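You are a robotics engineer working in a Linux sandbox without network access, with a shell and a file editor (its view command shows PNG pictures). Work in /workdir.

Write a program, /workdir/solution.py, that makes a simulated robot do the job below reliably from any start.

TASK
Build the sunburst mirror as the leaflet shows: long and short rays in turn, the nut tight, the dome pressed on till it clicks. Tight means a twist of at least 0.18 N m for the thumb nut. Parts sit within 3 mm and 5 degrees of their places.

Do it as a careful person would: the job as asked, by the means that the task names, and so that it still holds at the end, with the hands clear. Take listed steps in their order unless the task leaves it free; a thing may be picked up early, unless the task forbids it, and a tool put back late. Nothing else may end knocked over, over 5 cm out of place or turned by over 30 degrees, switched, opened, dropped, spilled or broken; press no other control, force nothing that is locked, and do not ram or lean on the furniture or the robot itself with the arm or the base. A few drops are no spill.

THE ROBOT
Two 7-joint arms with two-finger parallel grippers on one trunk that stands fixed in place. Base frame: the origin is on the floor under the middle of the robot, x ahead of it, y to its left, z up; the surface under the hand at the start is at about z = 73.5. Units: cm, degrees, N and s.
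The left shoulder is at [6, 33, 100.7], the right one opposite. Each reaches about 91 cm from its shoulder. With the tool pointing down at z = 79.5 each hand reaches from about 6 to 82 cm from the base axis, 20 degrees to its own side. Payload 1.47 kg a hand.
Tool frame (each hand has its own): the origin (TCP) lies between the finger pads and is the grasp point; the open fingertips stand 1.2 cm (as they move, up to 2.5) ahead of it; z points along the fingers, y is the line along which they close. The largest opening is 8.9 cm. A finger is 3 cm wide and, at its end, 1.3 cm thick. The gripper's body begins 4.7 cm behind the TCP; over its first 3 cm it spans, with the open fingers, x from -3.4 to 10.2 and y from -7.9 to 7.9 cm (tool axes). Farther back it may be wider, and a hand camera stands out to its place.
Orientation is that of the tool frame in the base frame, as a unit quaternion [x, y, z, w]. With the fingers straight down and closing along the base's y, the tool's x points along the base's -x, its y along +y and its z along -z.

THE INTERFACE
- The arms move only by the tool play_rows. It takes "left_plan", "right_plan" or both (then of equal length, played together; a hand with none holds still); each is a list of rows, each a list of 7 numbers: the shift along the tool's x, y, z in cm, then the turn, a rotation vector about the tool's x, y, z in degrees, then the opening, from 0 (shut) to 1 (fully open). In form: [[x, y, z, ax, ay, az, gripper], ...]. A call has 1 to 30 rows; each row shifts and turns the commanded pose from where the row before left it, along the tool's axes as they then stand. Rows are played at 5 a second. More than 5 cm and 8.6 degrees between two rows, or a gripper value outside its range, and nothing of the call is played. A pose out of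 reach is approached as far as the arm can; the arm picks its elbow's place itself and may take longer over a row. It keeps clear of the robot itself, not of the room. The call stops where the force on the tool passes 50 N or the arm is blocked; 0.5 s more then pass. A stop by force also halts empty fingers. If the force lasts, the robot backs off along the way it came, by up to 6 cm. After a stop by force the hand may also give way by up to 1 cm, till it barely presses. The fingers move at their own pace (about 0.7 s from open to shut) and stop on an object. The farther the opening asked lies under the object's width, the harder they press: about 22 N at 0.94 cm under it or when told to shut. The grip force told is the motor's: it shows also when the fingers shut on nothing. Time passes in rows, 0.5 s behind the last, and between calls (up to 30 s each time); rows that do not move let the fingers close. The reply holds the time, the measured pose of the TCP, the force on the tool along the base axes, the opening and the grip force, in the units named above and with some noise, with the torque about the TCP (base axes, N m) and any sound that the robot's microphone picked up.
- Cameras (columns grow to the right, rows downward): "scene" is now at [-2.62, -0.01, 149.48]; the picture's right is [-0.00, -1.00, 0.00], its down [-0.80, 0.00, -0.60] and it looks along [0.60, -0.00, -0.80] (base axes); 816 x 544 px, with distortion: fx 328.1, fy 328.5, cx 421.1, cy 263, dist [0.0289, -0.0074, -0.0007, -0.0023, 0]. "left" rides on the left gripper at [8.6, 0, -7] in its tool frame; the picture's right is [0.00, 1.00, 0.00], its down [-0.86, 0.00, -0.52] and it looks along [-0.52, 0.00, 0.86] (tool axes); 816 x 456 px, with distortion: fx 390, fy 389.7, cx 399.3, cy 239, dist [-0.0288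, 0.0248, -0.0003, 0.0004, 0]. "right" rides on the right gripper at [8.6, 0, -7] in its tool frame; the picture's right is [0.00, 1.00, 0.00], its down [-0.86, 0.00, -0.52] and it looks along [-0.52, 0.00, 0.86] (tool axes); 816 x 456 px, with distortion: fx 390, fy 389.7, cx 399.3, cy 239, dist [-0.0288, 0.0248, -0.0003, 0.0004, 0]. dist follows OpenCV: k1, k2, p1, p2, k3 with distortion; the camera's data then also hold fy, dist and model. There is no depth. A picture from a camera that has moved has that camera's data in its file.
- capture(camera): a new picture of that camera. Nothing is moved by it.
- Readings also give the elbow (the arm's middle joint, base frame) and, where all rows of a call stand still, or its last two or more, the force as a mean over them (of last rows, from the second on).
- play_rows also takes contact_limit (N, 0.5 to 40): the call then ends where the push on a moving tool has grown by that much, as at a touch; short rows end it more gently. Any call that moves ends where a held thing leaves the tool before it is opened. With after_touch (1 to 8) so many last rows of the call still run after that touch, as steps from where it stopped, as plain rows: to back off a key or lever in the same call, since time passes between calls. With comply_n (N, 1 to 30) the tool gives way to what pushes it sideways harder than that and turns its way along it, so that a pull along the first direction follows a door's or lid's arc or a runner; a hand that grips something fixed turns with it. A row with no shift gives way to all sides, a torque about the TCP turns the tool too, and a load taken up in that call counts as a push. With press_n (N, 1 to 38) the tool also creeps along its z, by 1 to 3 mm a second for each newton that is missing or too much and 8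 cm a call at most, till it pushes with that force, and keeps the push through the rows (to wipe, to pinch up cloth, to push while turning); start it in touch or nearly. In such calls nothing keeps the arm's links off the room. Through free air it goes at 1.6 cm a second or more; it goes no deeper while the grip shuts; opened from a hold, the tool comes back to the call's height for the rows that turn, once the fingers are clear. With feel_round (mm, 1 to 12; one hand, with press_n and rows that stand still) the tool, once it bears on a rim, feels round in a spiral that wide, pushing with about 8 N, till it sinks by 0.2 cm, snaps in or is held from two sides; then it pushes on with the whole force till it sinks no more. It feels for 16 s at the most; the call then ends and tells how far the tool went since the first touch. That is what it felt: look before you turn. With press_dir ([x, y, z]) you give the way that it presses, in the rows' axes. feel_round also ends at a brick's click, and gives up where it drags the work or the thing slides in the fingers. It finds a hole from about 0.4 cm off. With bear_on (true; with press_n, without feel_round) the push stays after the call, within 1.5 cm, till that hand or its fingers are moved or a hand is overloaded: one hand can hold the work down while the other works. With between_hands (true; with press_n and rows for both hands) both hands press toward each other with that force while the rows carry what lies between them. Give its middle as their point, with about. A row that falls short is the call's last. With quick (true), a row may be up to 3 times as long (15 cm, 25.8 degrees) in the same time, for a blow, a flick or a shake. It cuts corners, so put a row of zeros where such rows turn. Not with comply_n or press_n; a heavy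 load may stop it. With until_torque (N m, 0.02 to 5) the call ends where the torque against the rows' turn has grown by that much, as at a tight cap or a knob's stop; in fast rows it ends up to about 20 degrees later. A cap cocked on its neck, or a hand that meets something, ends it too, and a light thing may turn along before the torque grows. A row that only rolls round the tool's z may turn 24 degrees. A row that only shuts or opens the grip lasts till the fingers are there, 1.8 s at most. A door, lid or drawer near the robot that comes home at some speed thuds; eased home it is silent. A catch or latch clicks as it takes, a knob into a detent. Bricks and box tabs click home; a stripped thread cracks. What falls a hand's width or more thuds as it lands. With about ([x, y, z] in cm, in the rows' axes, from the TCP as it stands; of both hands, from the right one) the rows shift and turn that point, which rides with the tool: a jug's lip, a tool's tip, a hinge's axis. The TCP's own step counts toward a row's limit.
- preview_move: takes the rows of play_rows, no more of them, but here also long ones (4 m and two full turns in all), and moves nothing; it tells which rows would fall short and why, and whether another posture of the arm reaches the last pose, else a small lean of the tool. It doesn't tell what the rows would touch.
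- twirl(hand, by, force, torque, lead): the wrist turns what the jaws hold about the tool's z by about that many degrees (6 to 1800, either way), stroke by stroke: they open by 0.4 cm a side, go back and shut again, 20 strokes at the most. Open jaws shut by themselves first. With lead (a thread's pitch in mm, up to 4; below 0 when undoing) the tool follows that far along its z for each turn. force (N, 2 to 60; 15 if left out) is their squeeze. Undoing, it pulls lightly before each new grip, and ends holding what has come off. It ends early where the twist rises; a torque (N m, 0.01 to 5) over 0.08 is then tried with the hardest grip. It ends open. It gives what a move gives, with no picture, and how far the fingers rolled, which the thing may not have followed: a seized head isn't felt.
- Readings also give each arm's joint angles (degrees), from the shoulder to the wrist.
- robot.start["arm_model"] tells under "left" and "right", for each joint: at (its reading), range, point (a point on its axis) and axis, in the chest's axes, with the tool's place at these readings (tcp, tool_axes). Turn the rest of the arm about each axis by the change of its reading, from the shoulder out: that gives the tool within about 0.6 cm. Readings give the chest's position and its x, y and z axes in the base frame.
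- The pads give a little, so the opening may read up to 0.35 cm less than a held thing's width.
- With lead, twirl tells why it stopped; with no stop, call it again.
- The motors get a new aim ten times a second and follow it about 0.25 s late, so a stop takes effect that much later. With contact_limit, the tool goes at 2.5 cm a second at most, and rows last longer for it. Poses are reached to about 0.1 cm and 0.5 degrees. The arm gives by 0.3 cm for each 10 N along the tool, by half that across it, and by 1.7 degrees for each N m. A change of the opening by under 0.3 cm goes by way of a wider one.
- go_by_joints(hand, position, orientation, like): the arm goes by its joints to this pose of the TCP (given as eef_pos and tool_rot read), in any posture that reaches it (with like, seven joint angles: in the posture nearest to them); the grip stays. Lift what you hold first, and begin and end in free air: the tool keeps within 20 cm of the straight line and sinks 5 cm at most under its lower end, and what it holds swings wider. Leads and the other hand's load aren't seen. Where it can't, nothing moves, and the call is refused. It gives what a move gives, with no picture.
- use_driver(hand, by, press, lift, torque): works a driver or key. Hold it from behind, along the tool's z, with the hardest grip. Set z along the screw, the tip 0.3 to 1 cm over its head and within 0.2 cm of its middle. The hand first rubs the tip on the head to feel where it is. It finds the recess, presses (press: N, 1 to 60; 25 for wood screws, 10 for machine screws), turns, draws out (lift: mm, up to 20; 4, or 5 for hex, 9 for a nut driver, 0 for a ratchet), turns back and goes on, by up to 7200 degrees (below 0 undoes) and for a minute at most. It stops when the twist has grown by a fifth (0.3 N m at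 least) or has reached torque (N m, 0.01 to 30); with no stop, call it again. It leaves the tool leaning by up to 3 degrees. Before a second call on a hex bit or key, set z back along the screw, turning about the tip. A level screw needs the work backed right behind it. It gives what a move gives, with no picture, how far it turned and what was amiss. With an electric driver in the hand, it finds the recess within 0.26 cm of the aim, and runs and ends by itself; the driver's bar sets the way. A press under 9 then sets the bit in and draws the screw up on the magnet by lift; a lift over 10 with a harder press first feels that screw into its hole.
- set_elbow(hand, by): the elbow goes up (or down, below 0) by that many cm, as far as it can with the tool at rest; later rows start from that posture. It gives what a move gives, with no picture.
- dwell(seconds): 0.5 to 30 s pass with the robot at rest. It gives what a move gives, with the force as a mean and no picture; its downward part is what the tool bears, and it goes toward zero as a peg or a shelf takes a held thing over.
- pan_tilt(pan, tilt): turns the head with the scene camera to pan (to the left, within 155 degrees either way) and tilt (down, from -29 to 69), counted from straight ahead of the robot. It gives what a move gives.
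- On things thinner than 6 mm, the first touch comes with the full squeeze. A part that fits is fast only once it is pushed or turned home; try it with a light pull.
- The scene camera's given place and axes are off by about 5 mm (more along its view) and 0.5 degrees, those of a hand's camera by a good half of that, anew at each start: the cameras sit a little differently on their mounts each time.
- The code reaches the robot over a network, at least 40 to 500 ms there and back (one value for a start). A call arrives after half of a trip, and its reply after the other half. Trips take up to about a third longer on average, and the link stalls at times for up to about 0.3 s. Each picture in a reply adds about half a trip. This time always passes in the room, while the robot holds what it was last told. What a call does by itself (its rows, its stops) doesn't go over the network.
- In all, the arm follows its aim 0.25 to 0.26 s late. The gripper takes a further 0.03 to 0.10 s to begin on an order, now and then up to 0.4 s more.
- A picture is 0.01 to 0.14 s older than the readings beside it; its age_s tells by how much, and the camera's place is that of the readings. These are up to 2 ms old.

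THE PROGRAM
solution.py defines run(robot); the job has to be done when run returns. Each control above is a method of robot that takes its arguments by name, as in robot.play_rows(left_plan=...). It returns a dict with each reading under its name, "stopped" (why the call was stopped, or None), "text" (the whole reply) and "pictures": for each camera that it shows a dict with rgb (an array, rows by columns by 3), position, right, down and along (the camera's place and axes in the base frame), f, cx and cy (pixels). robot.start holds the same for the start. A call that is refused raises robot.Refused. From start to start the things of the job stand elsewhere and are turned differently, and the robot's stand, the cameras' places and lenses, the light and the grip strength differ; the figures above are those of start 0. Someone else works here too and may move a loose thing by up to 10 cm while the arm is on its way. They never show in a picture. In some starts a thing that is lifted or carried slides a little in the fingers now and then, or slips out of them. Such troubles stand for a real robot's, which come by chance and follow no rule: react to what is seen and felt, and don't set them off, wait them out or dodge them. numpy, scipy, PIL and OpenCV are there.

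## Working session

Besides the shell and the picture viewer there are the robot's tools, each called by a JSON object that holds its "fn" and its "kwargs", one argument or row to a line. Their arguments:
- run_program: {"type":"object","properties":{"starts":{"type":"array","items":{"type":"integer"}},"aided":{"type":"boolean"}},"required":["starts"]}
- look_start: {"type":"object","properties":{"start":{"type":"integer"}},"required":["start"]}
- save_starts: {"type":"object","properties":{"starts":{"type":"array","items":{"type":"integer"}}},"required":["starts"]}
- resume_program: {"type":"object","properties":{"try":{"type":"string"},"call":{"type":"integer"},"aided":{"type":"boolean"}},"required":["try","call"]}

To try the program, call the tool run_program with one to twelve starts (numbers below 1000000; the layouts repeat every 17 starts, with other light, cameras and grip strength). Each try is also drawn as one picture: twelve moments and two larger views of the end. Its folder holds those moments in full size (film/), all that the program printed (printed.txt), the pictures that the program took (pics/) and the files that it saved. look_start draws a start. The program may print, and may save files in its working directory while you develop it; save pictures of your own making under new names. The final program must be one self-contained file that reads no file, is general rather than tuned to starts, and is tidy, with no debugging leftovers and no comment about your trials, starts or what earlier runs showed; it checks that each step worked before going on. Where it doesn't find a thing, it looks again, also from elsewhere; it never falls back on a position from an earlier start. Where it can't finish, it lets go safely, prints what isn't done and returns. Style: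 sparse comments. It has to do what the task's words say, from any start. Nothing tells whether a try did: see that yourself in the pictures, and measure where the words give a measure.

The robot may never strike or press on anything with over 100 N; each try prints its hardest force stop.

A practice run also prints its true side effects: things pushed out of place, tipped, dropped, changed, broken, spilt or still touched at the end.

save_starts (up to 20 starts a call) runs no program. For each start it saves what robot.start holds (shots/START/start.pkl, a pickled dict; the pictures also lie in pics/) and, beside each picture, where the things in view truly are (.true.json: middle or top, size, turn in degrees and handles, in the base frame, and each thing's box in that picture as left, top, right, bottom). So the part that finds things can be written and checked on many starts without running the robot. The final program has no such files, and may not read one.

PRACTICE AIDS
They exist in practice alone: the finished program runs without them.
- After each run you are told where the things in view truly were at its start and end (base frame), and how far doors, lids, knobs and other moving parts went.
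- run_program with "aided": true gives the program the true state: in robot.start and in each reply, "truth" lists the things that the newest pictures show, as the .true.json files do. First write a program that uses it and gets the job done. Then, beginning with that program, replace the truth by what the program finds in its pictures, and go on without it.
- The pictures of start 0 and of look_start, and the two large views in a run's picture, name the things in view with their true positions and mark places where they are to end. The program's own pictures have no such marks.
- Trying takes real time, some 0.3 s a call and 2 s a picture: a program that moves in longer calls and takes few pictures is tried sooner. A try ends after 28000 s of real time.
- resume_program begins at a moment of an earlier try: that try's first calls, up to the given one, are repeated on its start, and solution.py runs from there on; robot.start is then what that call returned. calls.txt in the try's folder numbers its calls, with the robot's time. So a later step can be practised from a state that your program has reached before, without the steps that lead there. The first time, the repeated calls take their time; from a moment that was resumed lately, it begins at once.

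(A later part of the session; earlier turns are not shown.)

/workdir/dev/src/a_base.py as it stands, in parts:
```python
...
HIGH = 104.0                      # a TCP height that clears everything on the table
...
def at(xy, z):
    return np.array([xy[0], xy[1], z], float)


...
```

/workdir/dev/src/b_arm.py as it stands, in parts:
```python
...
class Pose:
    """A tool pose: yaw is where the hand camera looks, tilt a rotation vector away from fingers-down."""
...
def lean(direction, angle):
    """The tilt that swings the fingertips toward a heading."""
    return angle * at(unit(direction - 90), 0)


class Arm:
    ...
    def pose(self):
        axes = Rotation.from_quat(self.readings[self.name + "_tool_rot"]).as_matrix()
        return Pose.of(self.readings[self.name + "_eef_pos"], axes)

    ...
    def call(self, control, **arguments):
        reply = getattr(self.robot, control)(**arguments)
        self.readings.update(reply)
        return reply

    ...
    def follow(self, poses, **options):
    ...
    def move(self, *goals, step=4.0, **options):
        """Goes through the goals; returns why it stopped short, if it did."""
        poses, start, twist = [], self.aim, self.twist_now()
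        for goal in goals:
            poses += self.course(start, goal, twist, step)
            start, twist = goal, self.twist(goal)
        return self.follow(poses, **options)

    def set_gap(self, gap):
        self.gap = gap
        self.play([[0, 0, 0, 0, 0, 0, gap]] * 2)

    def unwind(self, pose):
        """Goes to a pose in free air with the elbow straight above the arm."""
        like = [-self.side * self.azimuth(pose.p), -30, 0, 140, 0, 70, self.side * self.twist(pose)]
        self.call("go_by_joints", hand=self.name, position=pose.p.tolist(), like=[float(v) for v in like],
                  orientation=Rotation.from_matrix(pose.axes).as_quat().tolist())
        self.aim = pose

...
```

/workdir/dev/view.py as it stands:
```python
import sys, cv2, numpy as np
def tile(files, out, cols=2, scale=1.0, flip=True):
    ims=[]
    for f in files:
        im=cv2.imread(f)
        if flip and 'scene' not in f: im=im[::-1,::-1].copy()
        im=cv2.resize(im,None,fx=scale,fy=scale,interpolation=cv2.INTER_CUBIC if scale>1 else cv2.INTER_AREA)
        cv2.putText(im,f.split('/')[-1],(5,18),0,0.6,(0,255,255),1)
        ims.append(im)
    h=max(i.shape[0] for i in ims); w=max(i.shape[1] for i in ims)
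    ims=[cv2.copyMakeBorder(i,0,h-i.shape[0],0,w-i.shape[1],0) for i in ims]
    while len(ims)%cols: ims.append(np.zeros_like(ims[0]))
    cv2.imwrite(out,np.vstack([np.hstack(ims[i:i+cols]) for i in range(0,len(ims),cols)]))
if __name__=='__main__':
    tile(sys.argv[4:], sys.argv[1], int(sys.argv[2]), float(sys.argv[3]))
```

{"fn": "run_program", "kwargs": {
  "starts": [9,16],
  "aided": true
}}

```text
start 9: the program ran to its end; ended at 58 s after 26 calls; force stops 0; side effects: none; picture: runs/016_start9/film.png
truly, at the start (base frame, cm): slotted mirror hub middle [59.8, 19.4, 74.9], turned 8.0 degrees; long gold ray middle [50.6, 33.5, 74.2], turned -168.0 degrees; short silver ray middle [51.6, 8.6, 74.2], turned 159.0 degrees; long gold ray middle [53.0, 41.2, 74.2], turned -20.0 degrees; short silver ray middle [45.0, -8.2, 74.2], turned -27.0 degrees; long gold ray middle [66.9, 44.9, 74.2], turned 136.0 degrees; short silver ray middle [56.1, -25.1, 74.2], turned -79.0 degrees; long gold ray middle [71.4, 35.4, 74.2], turned 12.0 degrees; short silver ray middle [57.6, -13.9, 74.2], turned -179.0 degrees; long gold ray middle [84.3, 40.4, 74.2], turned -72.0 degrees; short silver ray middle [69.8, 8.4, 74.2], turned -74.0 degrees; long gold ray middle [78.9, 17.3, 74.2], turned -89.0 degrees; short silver ray middle [65.8, -20.2, 74.2], turned -157.0 degrees; round mirror bezel middle [57.9, 57.3, 74.2], turned 169.0 degrees; thumb nut middle [55.9, -8.9, 74.1], turned -69.0 degrees; mirror dome middle [54.7, -2.2, 74.6], turned 8.0 degrees
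truly, at the end (base frame, cm): slotted mirror hub middle [59.8, 19.4, 74.9], turned 8.0 degrees; long gold ray middle [50.6, 33.5, 74.2], turned -168.0 degrees; short silver ray middle [51.6, 8.6, 74.2], turned 159.0 degrees; long gold ray middle [53.0, 41.2, 74.2], turned -20.0 degrees; short silver ray middle [45.0, -8.2, 74.2], turned -27.0 degrees; long gold ray middle [66.9, 44.9, 74.2], turned 136.0 degrees; short silver ray middle [56.1, -25.1, 74.2], turned -79.0 degrees; long gold ray middle [71.4, 35.4, 74.2], turned 12.0 degrees; short silver ray middle [57.6, -13.9, 74.2], turned -179.0 degrees; long gold ray middle [84.3, 40.4, 74.2], turned -72.0 degrees; short silver ray middle [69.8, 8.4, 74.2], turned -74.0 degrees; long gold ray middle [78.9, 17.3, 74.2], turned -89.0 degrees; short silver ray middle [65.8, -20.2, 74.2], turned -157.0 degrees; round mirror bezel middle [57.9, 57.3, 74.2], turned 169.0 degrees; thumb nut middle [55.9, -8.9, 74.1], turned -69.0 degrees; mirror dome middle [54.7, -2.2, 74.6], turned 8.0 degrees
up left [ 38.42  32.51 105.99] [ 0.1  -0.06 -0.01] -0.0 [ 0.  -0.1  0. ] j [-54 -42  38 128  25  87 155] el [ -1.  18. 125.] 1.4 None 
park left [ 30.04  46.02 104.04] [0.04 0.02 0.04] -180.0 [-0.1 -0.2  0. ] j [-27 -41  -2 140  -1  81 -28] el [ -8.  26. 126.] 5.9 None 
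up right [ 41.29  -9.03 105.93] [-0.11  0.   -0.07] 0.1 [ 0. -0.  0.] j [  28  -10    6  113    1   78 -147] el [  6. -33. 131.] 7.4 None 
park right [ 29.97 -46.   103.98] [-0.03  0.   -0.02] 179.7 [ 0.2  0.1 -0. ] j [-28 -41  -1 140   0  82 -28] el [ -8. -26. 126.] 10.8 None 
True
look left [ 42.06  38.08 103.89] [ 0.06  0.08 -0.11] -89.9 [20.   0.1 -0. ] j [-52 -35  45 130   4  72  77] el [  1.  20. 127.] 16.6 None 
True
look left [ 63.13  38.04 104.04] [0.13 0.04 0.04] -90.2 [20.1  0.1 -0. ] j [-40  31  62  80 -46  92 111] el [ 22.  41. 124.] 19.5 None 
True
look left [ 63.05  20.03 103.94] [ 0.05  0.03 -0.06] 90.0 [-20.  -0.   0.] j [-46  64 100  80 -50  90 -49] el [ 27.  48. 114.] 27.8 None 
True
look left [ 41.92  20.11 104.  ] [-0.08  0.11  0.  ] 90.1 [-20.   -0.2   0. ] j [-80  71 124 127 -43  85 -32] el [ 15.  59. 113.] 30.6 None 
park left [ 30.01  46.03 104.  ] [0.01 0.03 0.  ] 179.7 [-0.  -0.2  0. ] j [-131   70  139  136  -40  104   20] el [ -9.  55. 115.] 35.1 None 
True
look right [ 40.04 -37.92 103.97] [ 0.04  0.08 -0.03] 90.2 [-20.1   0.    0. ] j [-51 -40  43 133   7  74  74] el [ -1. -19. 126.] 39.5 None 
True
look right [ 59.91 -35.94 103.92] [-0.09  0.06 -0.08] 90.2 [-20.    0.1   0. ] j [-47  25  67  89 -42  89 113] el [ 19. -40. 126.] 42.2 None 
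True
look right [ 60.13  -8.05 103.87] [ 0.13 -0.05 -0.13] -90.2 [20.1  0.2 -0. ] j [-36  63  99  83 -51  85 -37] el [ 30. -44. 115.] 50.6 None 
True
look right [ 41.84  -8.05 103.95] [-0.16 -0.05 -0.05] -89.9 [19.9  0.  -0. ] j [-59  66 118 122 -48  80 -19] el [ 23. -53. 115.] 53.2 None 
park right [ 29.92 -46.02 103.91] [-0.08 -0.02 -0.09] -179.9 [ 0.2 -0.2  0. ] j [-125   75  138  135  -43  109   25] el [ -7. -57. 112.] 57.7 None

start 16: the program ran to its end; ended at 56 s after 26 calls; force stops 0; side effects: none; picture: runs/016_start16/film.png
truly, at the start (base frame, cm): slotted mirror hub middle [51.9, 9.5, 74.9], turned -6.0 degrees; long gold ray middle [48.4, 26.1, 74.2], turned -168.0 degrees; short silver ray middle [57.8, -12.1, 74.2], turned 150.0 degrees; long gold ray middle [62.6, 27.6, 74.2], turned -5.0 degrees; short silver ray middle [66.9, -7.4, 74.2], turned -75.0 degrees; long gold ray middle [41.4, 11.7, 74.2], turned 86.0 degrees; short silver ray middle [41.9, -1.8, 74.2], turned 105.0 degrees; long gold ray middle [67.2, 13.4, 74.2], turned 49.0 degrees; short silver ray middle [48.0, -39.6, 74.2], turned -94.0 degrees; long gold ray middle [69.7, 5.2, 74.2], turned 174.0 degrees; short silver ray middle [65.1, -34.3, 74.2], turned -65.0 degrees; long gold ray middle [53.5, 38.9, 74.2], turned -135.0 degrees; short silver ray middle [55.9, -23.0, 74.2], turned -179.0 degrees; round mirror bezel middle [68.7, 42.1, 74.2], turned -5.0 degrees; thumb nut middle [48.8, -3.2, 74.1], turned -141.0 degrees; mirror dome middle [48.8, -29.4, 74.6], turned -66.0 degrees
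truly, at the end (base frame, cm): slotted mirror hub middle [51.9, 9.5, 74.9], turned -6.0 degrees; long gold ray middle [48.4, 26.1, 74.2], turned -168.0 degrees; short silver ray middle [57.8, -12.1, 74.2], turned 150.0 degrees; long gold ray middle [62.6, 27.6, 74.2], turned -5.0 degrees; short silver ray middle [66.9, -7.4, 74.2], turned -75.0 degrees; long gold ray middle [41.4, 11.7, 74.2], turned 86.0 degrees; short silver ray middle [41.9, -1.8, 74.2], turned 105.0 degrees; long gold ray middle [67.2, 13.4, 74.2], turned 49.0 degrees; short silver ray middle [48.0, -39.6, 74.2], turned -94.0 degrees; long gold ray middle [69.7, 5.2, 74.2], turned 174.0 degrees; short silver ray middle [65.1, -34.3, 74.2], turned -65.0 degrees; long gold ray middle [53.5, 38.9, 74.2], turned -135.0 degrees; short silver ray middle [55.9, -23.0, 74.2], turned -179.0 degrees; round mirror bezel middle [68.7, 42.1, 74.2], turned -5.0 degrees; thumb nut middle [48.8, -3.2, 74.1], turned -141.0 degrees; mirror dome middle [48.8, -29.4, 74.6], turned -66.0 degrees
up left [ 54.93  31.11 105.95] [-0.06 -0.06 -0.05] 0.1 [ 0.  -0.1  0. ] j [ 106  -30  -84   98  -30   86 -156] el [ 15.  45. 127.] 1.5 None 
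park left [ 30.    46.01 103.98] [ 0.    0.01 -0.02] -180.0 [ 0.2 -0.2  0. ] j [-27 -41  -1 140  -1  81 -28] el [ -8.  26. 126.] 5.0 None 
up right [ 57.99 -22.83 106.05] [-0.09 -0.06  0.05] -0.0 [ 0.  -0.1  0. ] j [ -34   15   53   89  -12   82 -160] el [ 18. -36. 128.] 6.5 None 
park right [ 30.   -46.02 104.  ] [ 0.   -0.02  0.  ] 179.9 [-0.2  0.   0. ] j [-28 -41   0 140   0  81 -28] el [ -8. -26. 126.] 9.9 None 
True
look left [ 42.01  38.01 104.  ] [0.01 0.01 0.  ] -90.3 [19.8 -0.1  0. ] j [-51 -35  44 130   4  72  77] el [ -0.  20. 127.] 15.6 None 
True
look left [ 63.    38.   103.96] [ 0.    0.   -0.04] -89.9 [19.8  0.1 -0. ] j [-40  31  61  80 -45  91 110] el [ 22.  41. 124.] 18.3 None 
True
look left [ 62.89  19.95 103.98] [-0.11 -0.05 -0.02] 90.0 [-20.1  -0.1   0. ] j [-47  63 100  81 -49  90 -49] el [ 27.  48. 115.] 26.7 None 
True
look left [ 41.93  19.98 103.91] [-0.07 -0.02 -0.09] 89.8 [-20.   -0.1   0. ] j [-79  71 123 127 -44  86 -32] el [ 15.  58. 113.] 29.4 None 
park left [ 30.06  46.03 103.93] [ 0.06  0.03 -0.07] 180.0 [-0.2 -0.2  0. ] j [-131   70  138  136  -40  104   20] el [ -9.  55. 114.] 34.0 None 
True
look right [ 39.99 -38.03 103.94] [-0.01 -0.03 -0.06] 89.9 [-19.9   0.2   0. ] j [-51 -40  43 133   7  74  74] el [ -1. -18. 126.] 38.3 None 
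True
look right [ 59.99 -35.98 103.89] [-0.01  0.02 -0.11] 90.2 [-20.1   0.    0. ] j [-47  25  66  89 -42  89 113] el [ 20. -40. 126.] 41.0 None 
True
look right [ 60.02  -7.95 103.86] [ 0.02  0.05 -0.14] -90.1 [19.7 -0.2  0. ] j [-36  62  99  83 -51  85 -37] el [ 30. -44. 115.] 49.2 None 
True
look right [ 42.02  -8.07 103.93] [ 0.02 -0.07 -0.07] -90.1 [19.9  0.1 -0. ] j [-60  65 118 122 -47  79 -19] el [ 23. -53. 116.] 51.7 None 
park right [ 30.02 -46.01 103.9 ] [ 0.02 -0.01 -0.1 ] -180.0 [ 0. -0.  0.] j [-126   74  138  135  -43  108   24] el [ -7. -57. 112.] 56.3 None
```

```bash
cd /workdir; cat runs/01[67]*/printed.txt; ls runs/016*/ runs/016*/pics;  python3 dev/view.py tmp/a.png 3 .75 $(ls runs/016*/pics/*.png | tail -9)
```

```text
up left [ 54.93  31.11 105.95] [-0.06 -0.06 -0.05] 0.1 [ 0.  -0.1  0. ] j [ 106  -30  -84   98  -30   86 -156] el [ 15.  45. 127.] 1.5 None 
park left [ 30.    46.01 103.98] [ 0.    0.01 -0.02] -180.0 [ 0.2 -0.2  0. ] j [-27 -41  -1 140  -1  81 -28] el [ -8.  26. 126.] 5.0 None 
up right [ 57.99 -22.83 106.05] [-0.09 -0.06  0.05] -0.0 [ 0.  -0.1  0. ] j [ -34   15   53   89  -12   82 -160] el [ 18. -36. 128.] 6.5 None 
park right [ 30.   -46.02 104.  ] [ 0.   -0.02  0.  ] 179.9 [-0.2  0.   0. ] j [-28 -41   0 140   0  81 -28] el [ -8. -26. 126.] 9.9 None 
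True
look left [ 42.01  38.01 104.  ] [0.01 0.01 0.  ] -90.3 [19.8 -0.1  0. ] j [-51 -35  44 130   4  72  77] el [ -0.  20. 127.] 15.6 None 
True
look left [ 63.    38.   103.96] [ 0.    0.   -0.04] -89.9 [19.8  0.1 -0. ] j [-40  31  61  80 -45  91 110] el [ 22.  41. 124.] 18.3 None 
True
look left [ 62.89  19.95 103.98] [-0.11 -0.05 -0.02] 90.0 [-20.1  -0.1   0. ] j [-47  63 100  81 -49  90 -49] el [ 27.  48. 115.] 26.7 None 
True
look left [ 41.93  19.98 103.91] [-0.07 -0.02 -0.09] 89.8 [-20.   -0.1   0. ] j [-79  71 123 127 -44  86 -32] el [ 15.  58. 113.] 29.4 None 
park left [ 30.06  46.03 103.93] [ 0.06  0.03 -0.07] 180.0 [-0.2 -0.2  0. ] j [-131   70  138  136  -40  104   20] el [ -9.  55. 114.] 34.0 None 
True
look right [ 39.99 -38.03 103.94] [-0.01 -0.03 -0.06] 89.9 [-19.9   0.2   0. ] j [-51 -40  43 133   7  74  74] el [ -1. -18. 126.] 38.3 None 
True
look right [ 59.99 -35.98 103.89] [-0.01  0.02 -0.11] 90.2 [-20.1   0.    0. ] j [-47  25  66  89 -42  89 113] el [ 20. -40. 126.] 41.0 None 
True
look right [ 60.02  -7.95 103.86] [ 0.02  0.05 -0.14] -90.1 [19.7 -0.2  0. ] j [-36  62  99  83 -51  85 -37] el [ 30. -44. 115.] 49.2 None 
True
look right [ 42.02  -8.07 103.93] [ 0.02 -0.07 -0.07] -90.1 [19.9  0.1 -0. ] j [-60  65 118 122 -47  79 -19] el [ 23. -53. 116.] 51.7 None 
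park right [ 30.02 -46.01 103.9 ] [ 0.02 -0.01 -0.1 ] -180.0 [ 0. -0.  0.] j [-126   74  138  135  -43  108   24] el [ -7. -57. 112.] 56.3 None 
up left [ 38.42  32.51 105.99] [ 0.1  -0.06 -0.01] -0.0 [ 0.  -0.1  0. ] j [-54 -42  38 128  25  87 155] el [ -1.  18. 125.] 1.4 None 
park left [ 30.04  46.02 104.04] [0.04 0.02 0.04] -180.0 [-0.1 -0.2  0. ] j [-27 -41  -2 140  -1  81 -28] el [ -8.  26. 126.] 5.9 None 
up right [ 41.29  -9.03 105.93] [-0.11  0.   -0.07] 0.1 [ 0. -0.  0.] j [  28  -10    6  113    1   78 -147] el [  6. -33. 131.] 7.4 None 
park right [ 29.97 -46.   103.98] [-0.03  0.   -0.02] 179.7 [ 0.2  0.1 -0. ] j [-28 -41  -1 140   0  82 -28] el [ -8. -26. 126.] 10.8 None 
True
look left [ 42.06  38.08 103.89] [ 0.06  0.08 -0.11] -89.9 [20.   0.1 -0. ] j [-52 -35  45 130   4  72  77] el [  1.  20. 127.] 16.6 None 
True
look left [ 63.13  38.04 104.04] [0.13 0.04 0.04] -90.2 [20.1  0.1 -0. ] j [-40  31  62  80 -46  92 111] el [ 22.  41. 124.] 19.5 None 
True
look left [ 63.05  20.03 103.94] [ 0.05  0.03 -0.06] 90.0 [-20.  -0.   0.] j [-46  64 100  80 -50  90 -49] el [ 27.  48. 114.] 27.8 None 
True
look left [ 41.92  20.11 104.  ] [-0.08  0.11  0.  ] 90.1 [-20.   -0.2   0. ] j [-80  71 124 127 -43  85 -32] el [ 15.  59. 113.] 30.6 None 
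park left [ 30.01  46.03 104.  ] [0.01 0.03 0.  ] 179.7 [-0.  -0.2  0. ] j [-131   70  139  136  -40  104   20] el [ -9.  55. 115.] 35.1 None 
True
look right [ 40.04 -37.92 103.97] [ 0.04  0.08 -0.03] 90.2 [-20.1   0.    0. ] j [-51 -40  43 133   7  74  74] el [ -1. -19. 126.] 39.5 None 
True
look right [ 59.91 -35.94 103.92] [-0.09  0.06 -0.08] 90.2 [-20.    0.1   0. ] j [-47  25  67  89 -42  89 113] el [ 19. -40. 126.] 42.2 None 
True
look right [ 60.13  -8.05 103.87] [ 0.13 -0.05 -0.13] -90.2 [20.1  0.2 -0. ] j [-36  63  99  83 -51  85 -37] el [ 30. -44. 115.] 50.6 None 
True
look right [ 41.84  -8.05 103.95] [-0.16 -0.05 -0.05] -89.9 [19.9  0.  -0. ] j [-59  66 118 122 -48  80 -19] el [ 23. -53. 115.] 53.2 None 
park right [ 29.92 -46.02 103.91] [-0.08 -0.02 -0.09] -179.9 [ 0.2 -0.2  0. ] j [-125   75  138  135  -43  109   25] el [ -7. -57. 112.] 57.7 None 
runs/016_start16/:
calls.txt
film
film.png
pics
printed.txt
solution.py
truth.pkl

runs/016_start16/pics:
000_left.json
000_left.png
000_right.json
000_right.png
000_scene.json
000_scene.png
007_scene.json
007_scene.png
009_left.json
009_left.png
012_left.json
012_left.png
016_left.json
016_left.png
018_left.json
018_left.png
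022_right.json
022_right.png
025_right.json
025_right.png
029_right.json
029_right.png
031_right.json
031_right.png

runs/016_start9/:
calls.txt
film
film.png
pics
printed.txt
solution.py
truth.pkl

runs/016_start9/pics:
000_left.json
000_left.png
000_right.json
000_right.png
000_scene.json
000_scene.png
008_scene.json
008_scene.png
010_left.json
010_left.png
013_left.json
013_left.png
017_left.json
017_left.png
019_left.json
019_left.png
023_right.json
023_right.png
026_right.json
026_right.png
030_right.json
030_right.png
032_right.json
032_right.png
```

View /workdir/tmp/a.png

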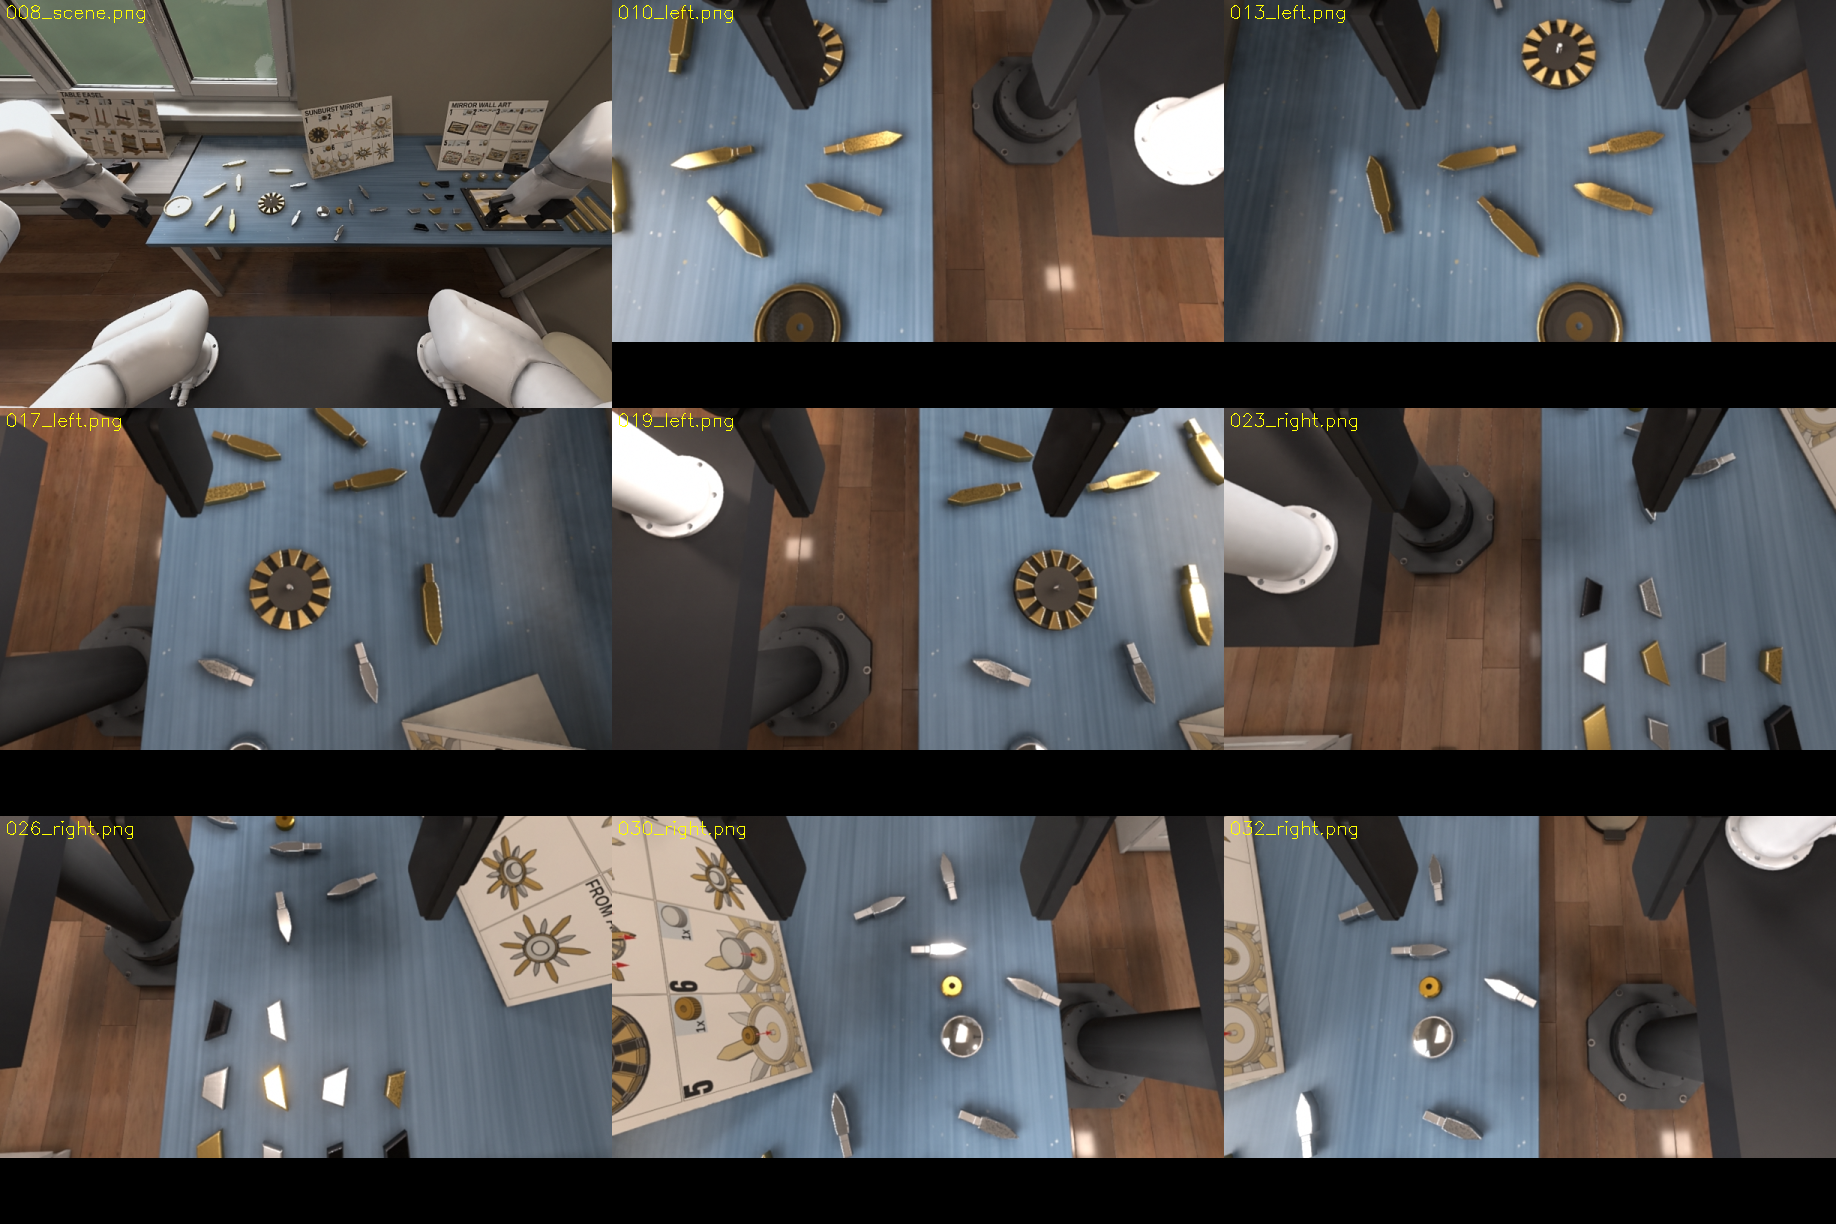

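```bash
cd /workdir; cat > dev/s1.py <<'EOF'
import pickle
class View:
    def __init__(s,p,a): pass
def show(a,tag):
    print(tag,a.name,np.round(a.pose.p-a.aim.p,2),'j',np.round(a.joints).astype(int),'el',np.round(a.readings[a.name+'_elbow']),a.readings['clock'],a.readings['stopped'],'REACH' if 'out of reach' in a.readings['text'] else '')
def run(robot):
    rd=dict(robot.start); A=[Arm(robot,n,rd) for n in ('left','right')]
    T=[]
    def snap(cam):
        r=robot.capture(camera=cam); T.append(r.get('truth',[]))
    for a in A:
        a.follow([Pose(a.aim.p+(at([a.aim.p[0]-4,a.aim.p[1]],HIGH+2)-a.aim.p)*t,a.aim.yaw,a.aim.tilt) for t in (.2,.5,.8,1)])
        a.unwind(a.park); a.set_gap(1.0)
    rd.update(robot.pan_tilt(pan=0,tilt=50)); snap('scene')
    for a,yaw,spots in zip(A,(270,90),([(46,52),(65,36),(63,10),(46,24)],[(44,-46),(62,-32),(58,-4),(44,-18)])):
        for x,y in spots:
            p=Pose([x,y,HIGH],yaw,lean(yaw,-20)); a.move(p); show(a,'look'); snap(a.name)
        a.call('set_elbow',hand=a.name,by=20); show(a,'elbow')
        a.move(a.park); show(a,'park'); a.unwind(a.park); show(a,'unwound')
    pickle.dump(T,open('truth.pkl','wb'))
EOF
cat dev/src/a_base.py dev/src/b_arm.py dev/s1.py > solution.py
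```

```text
(no output)
```

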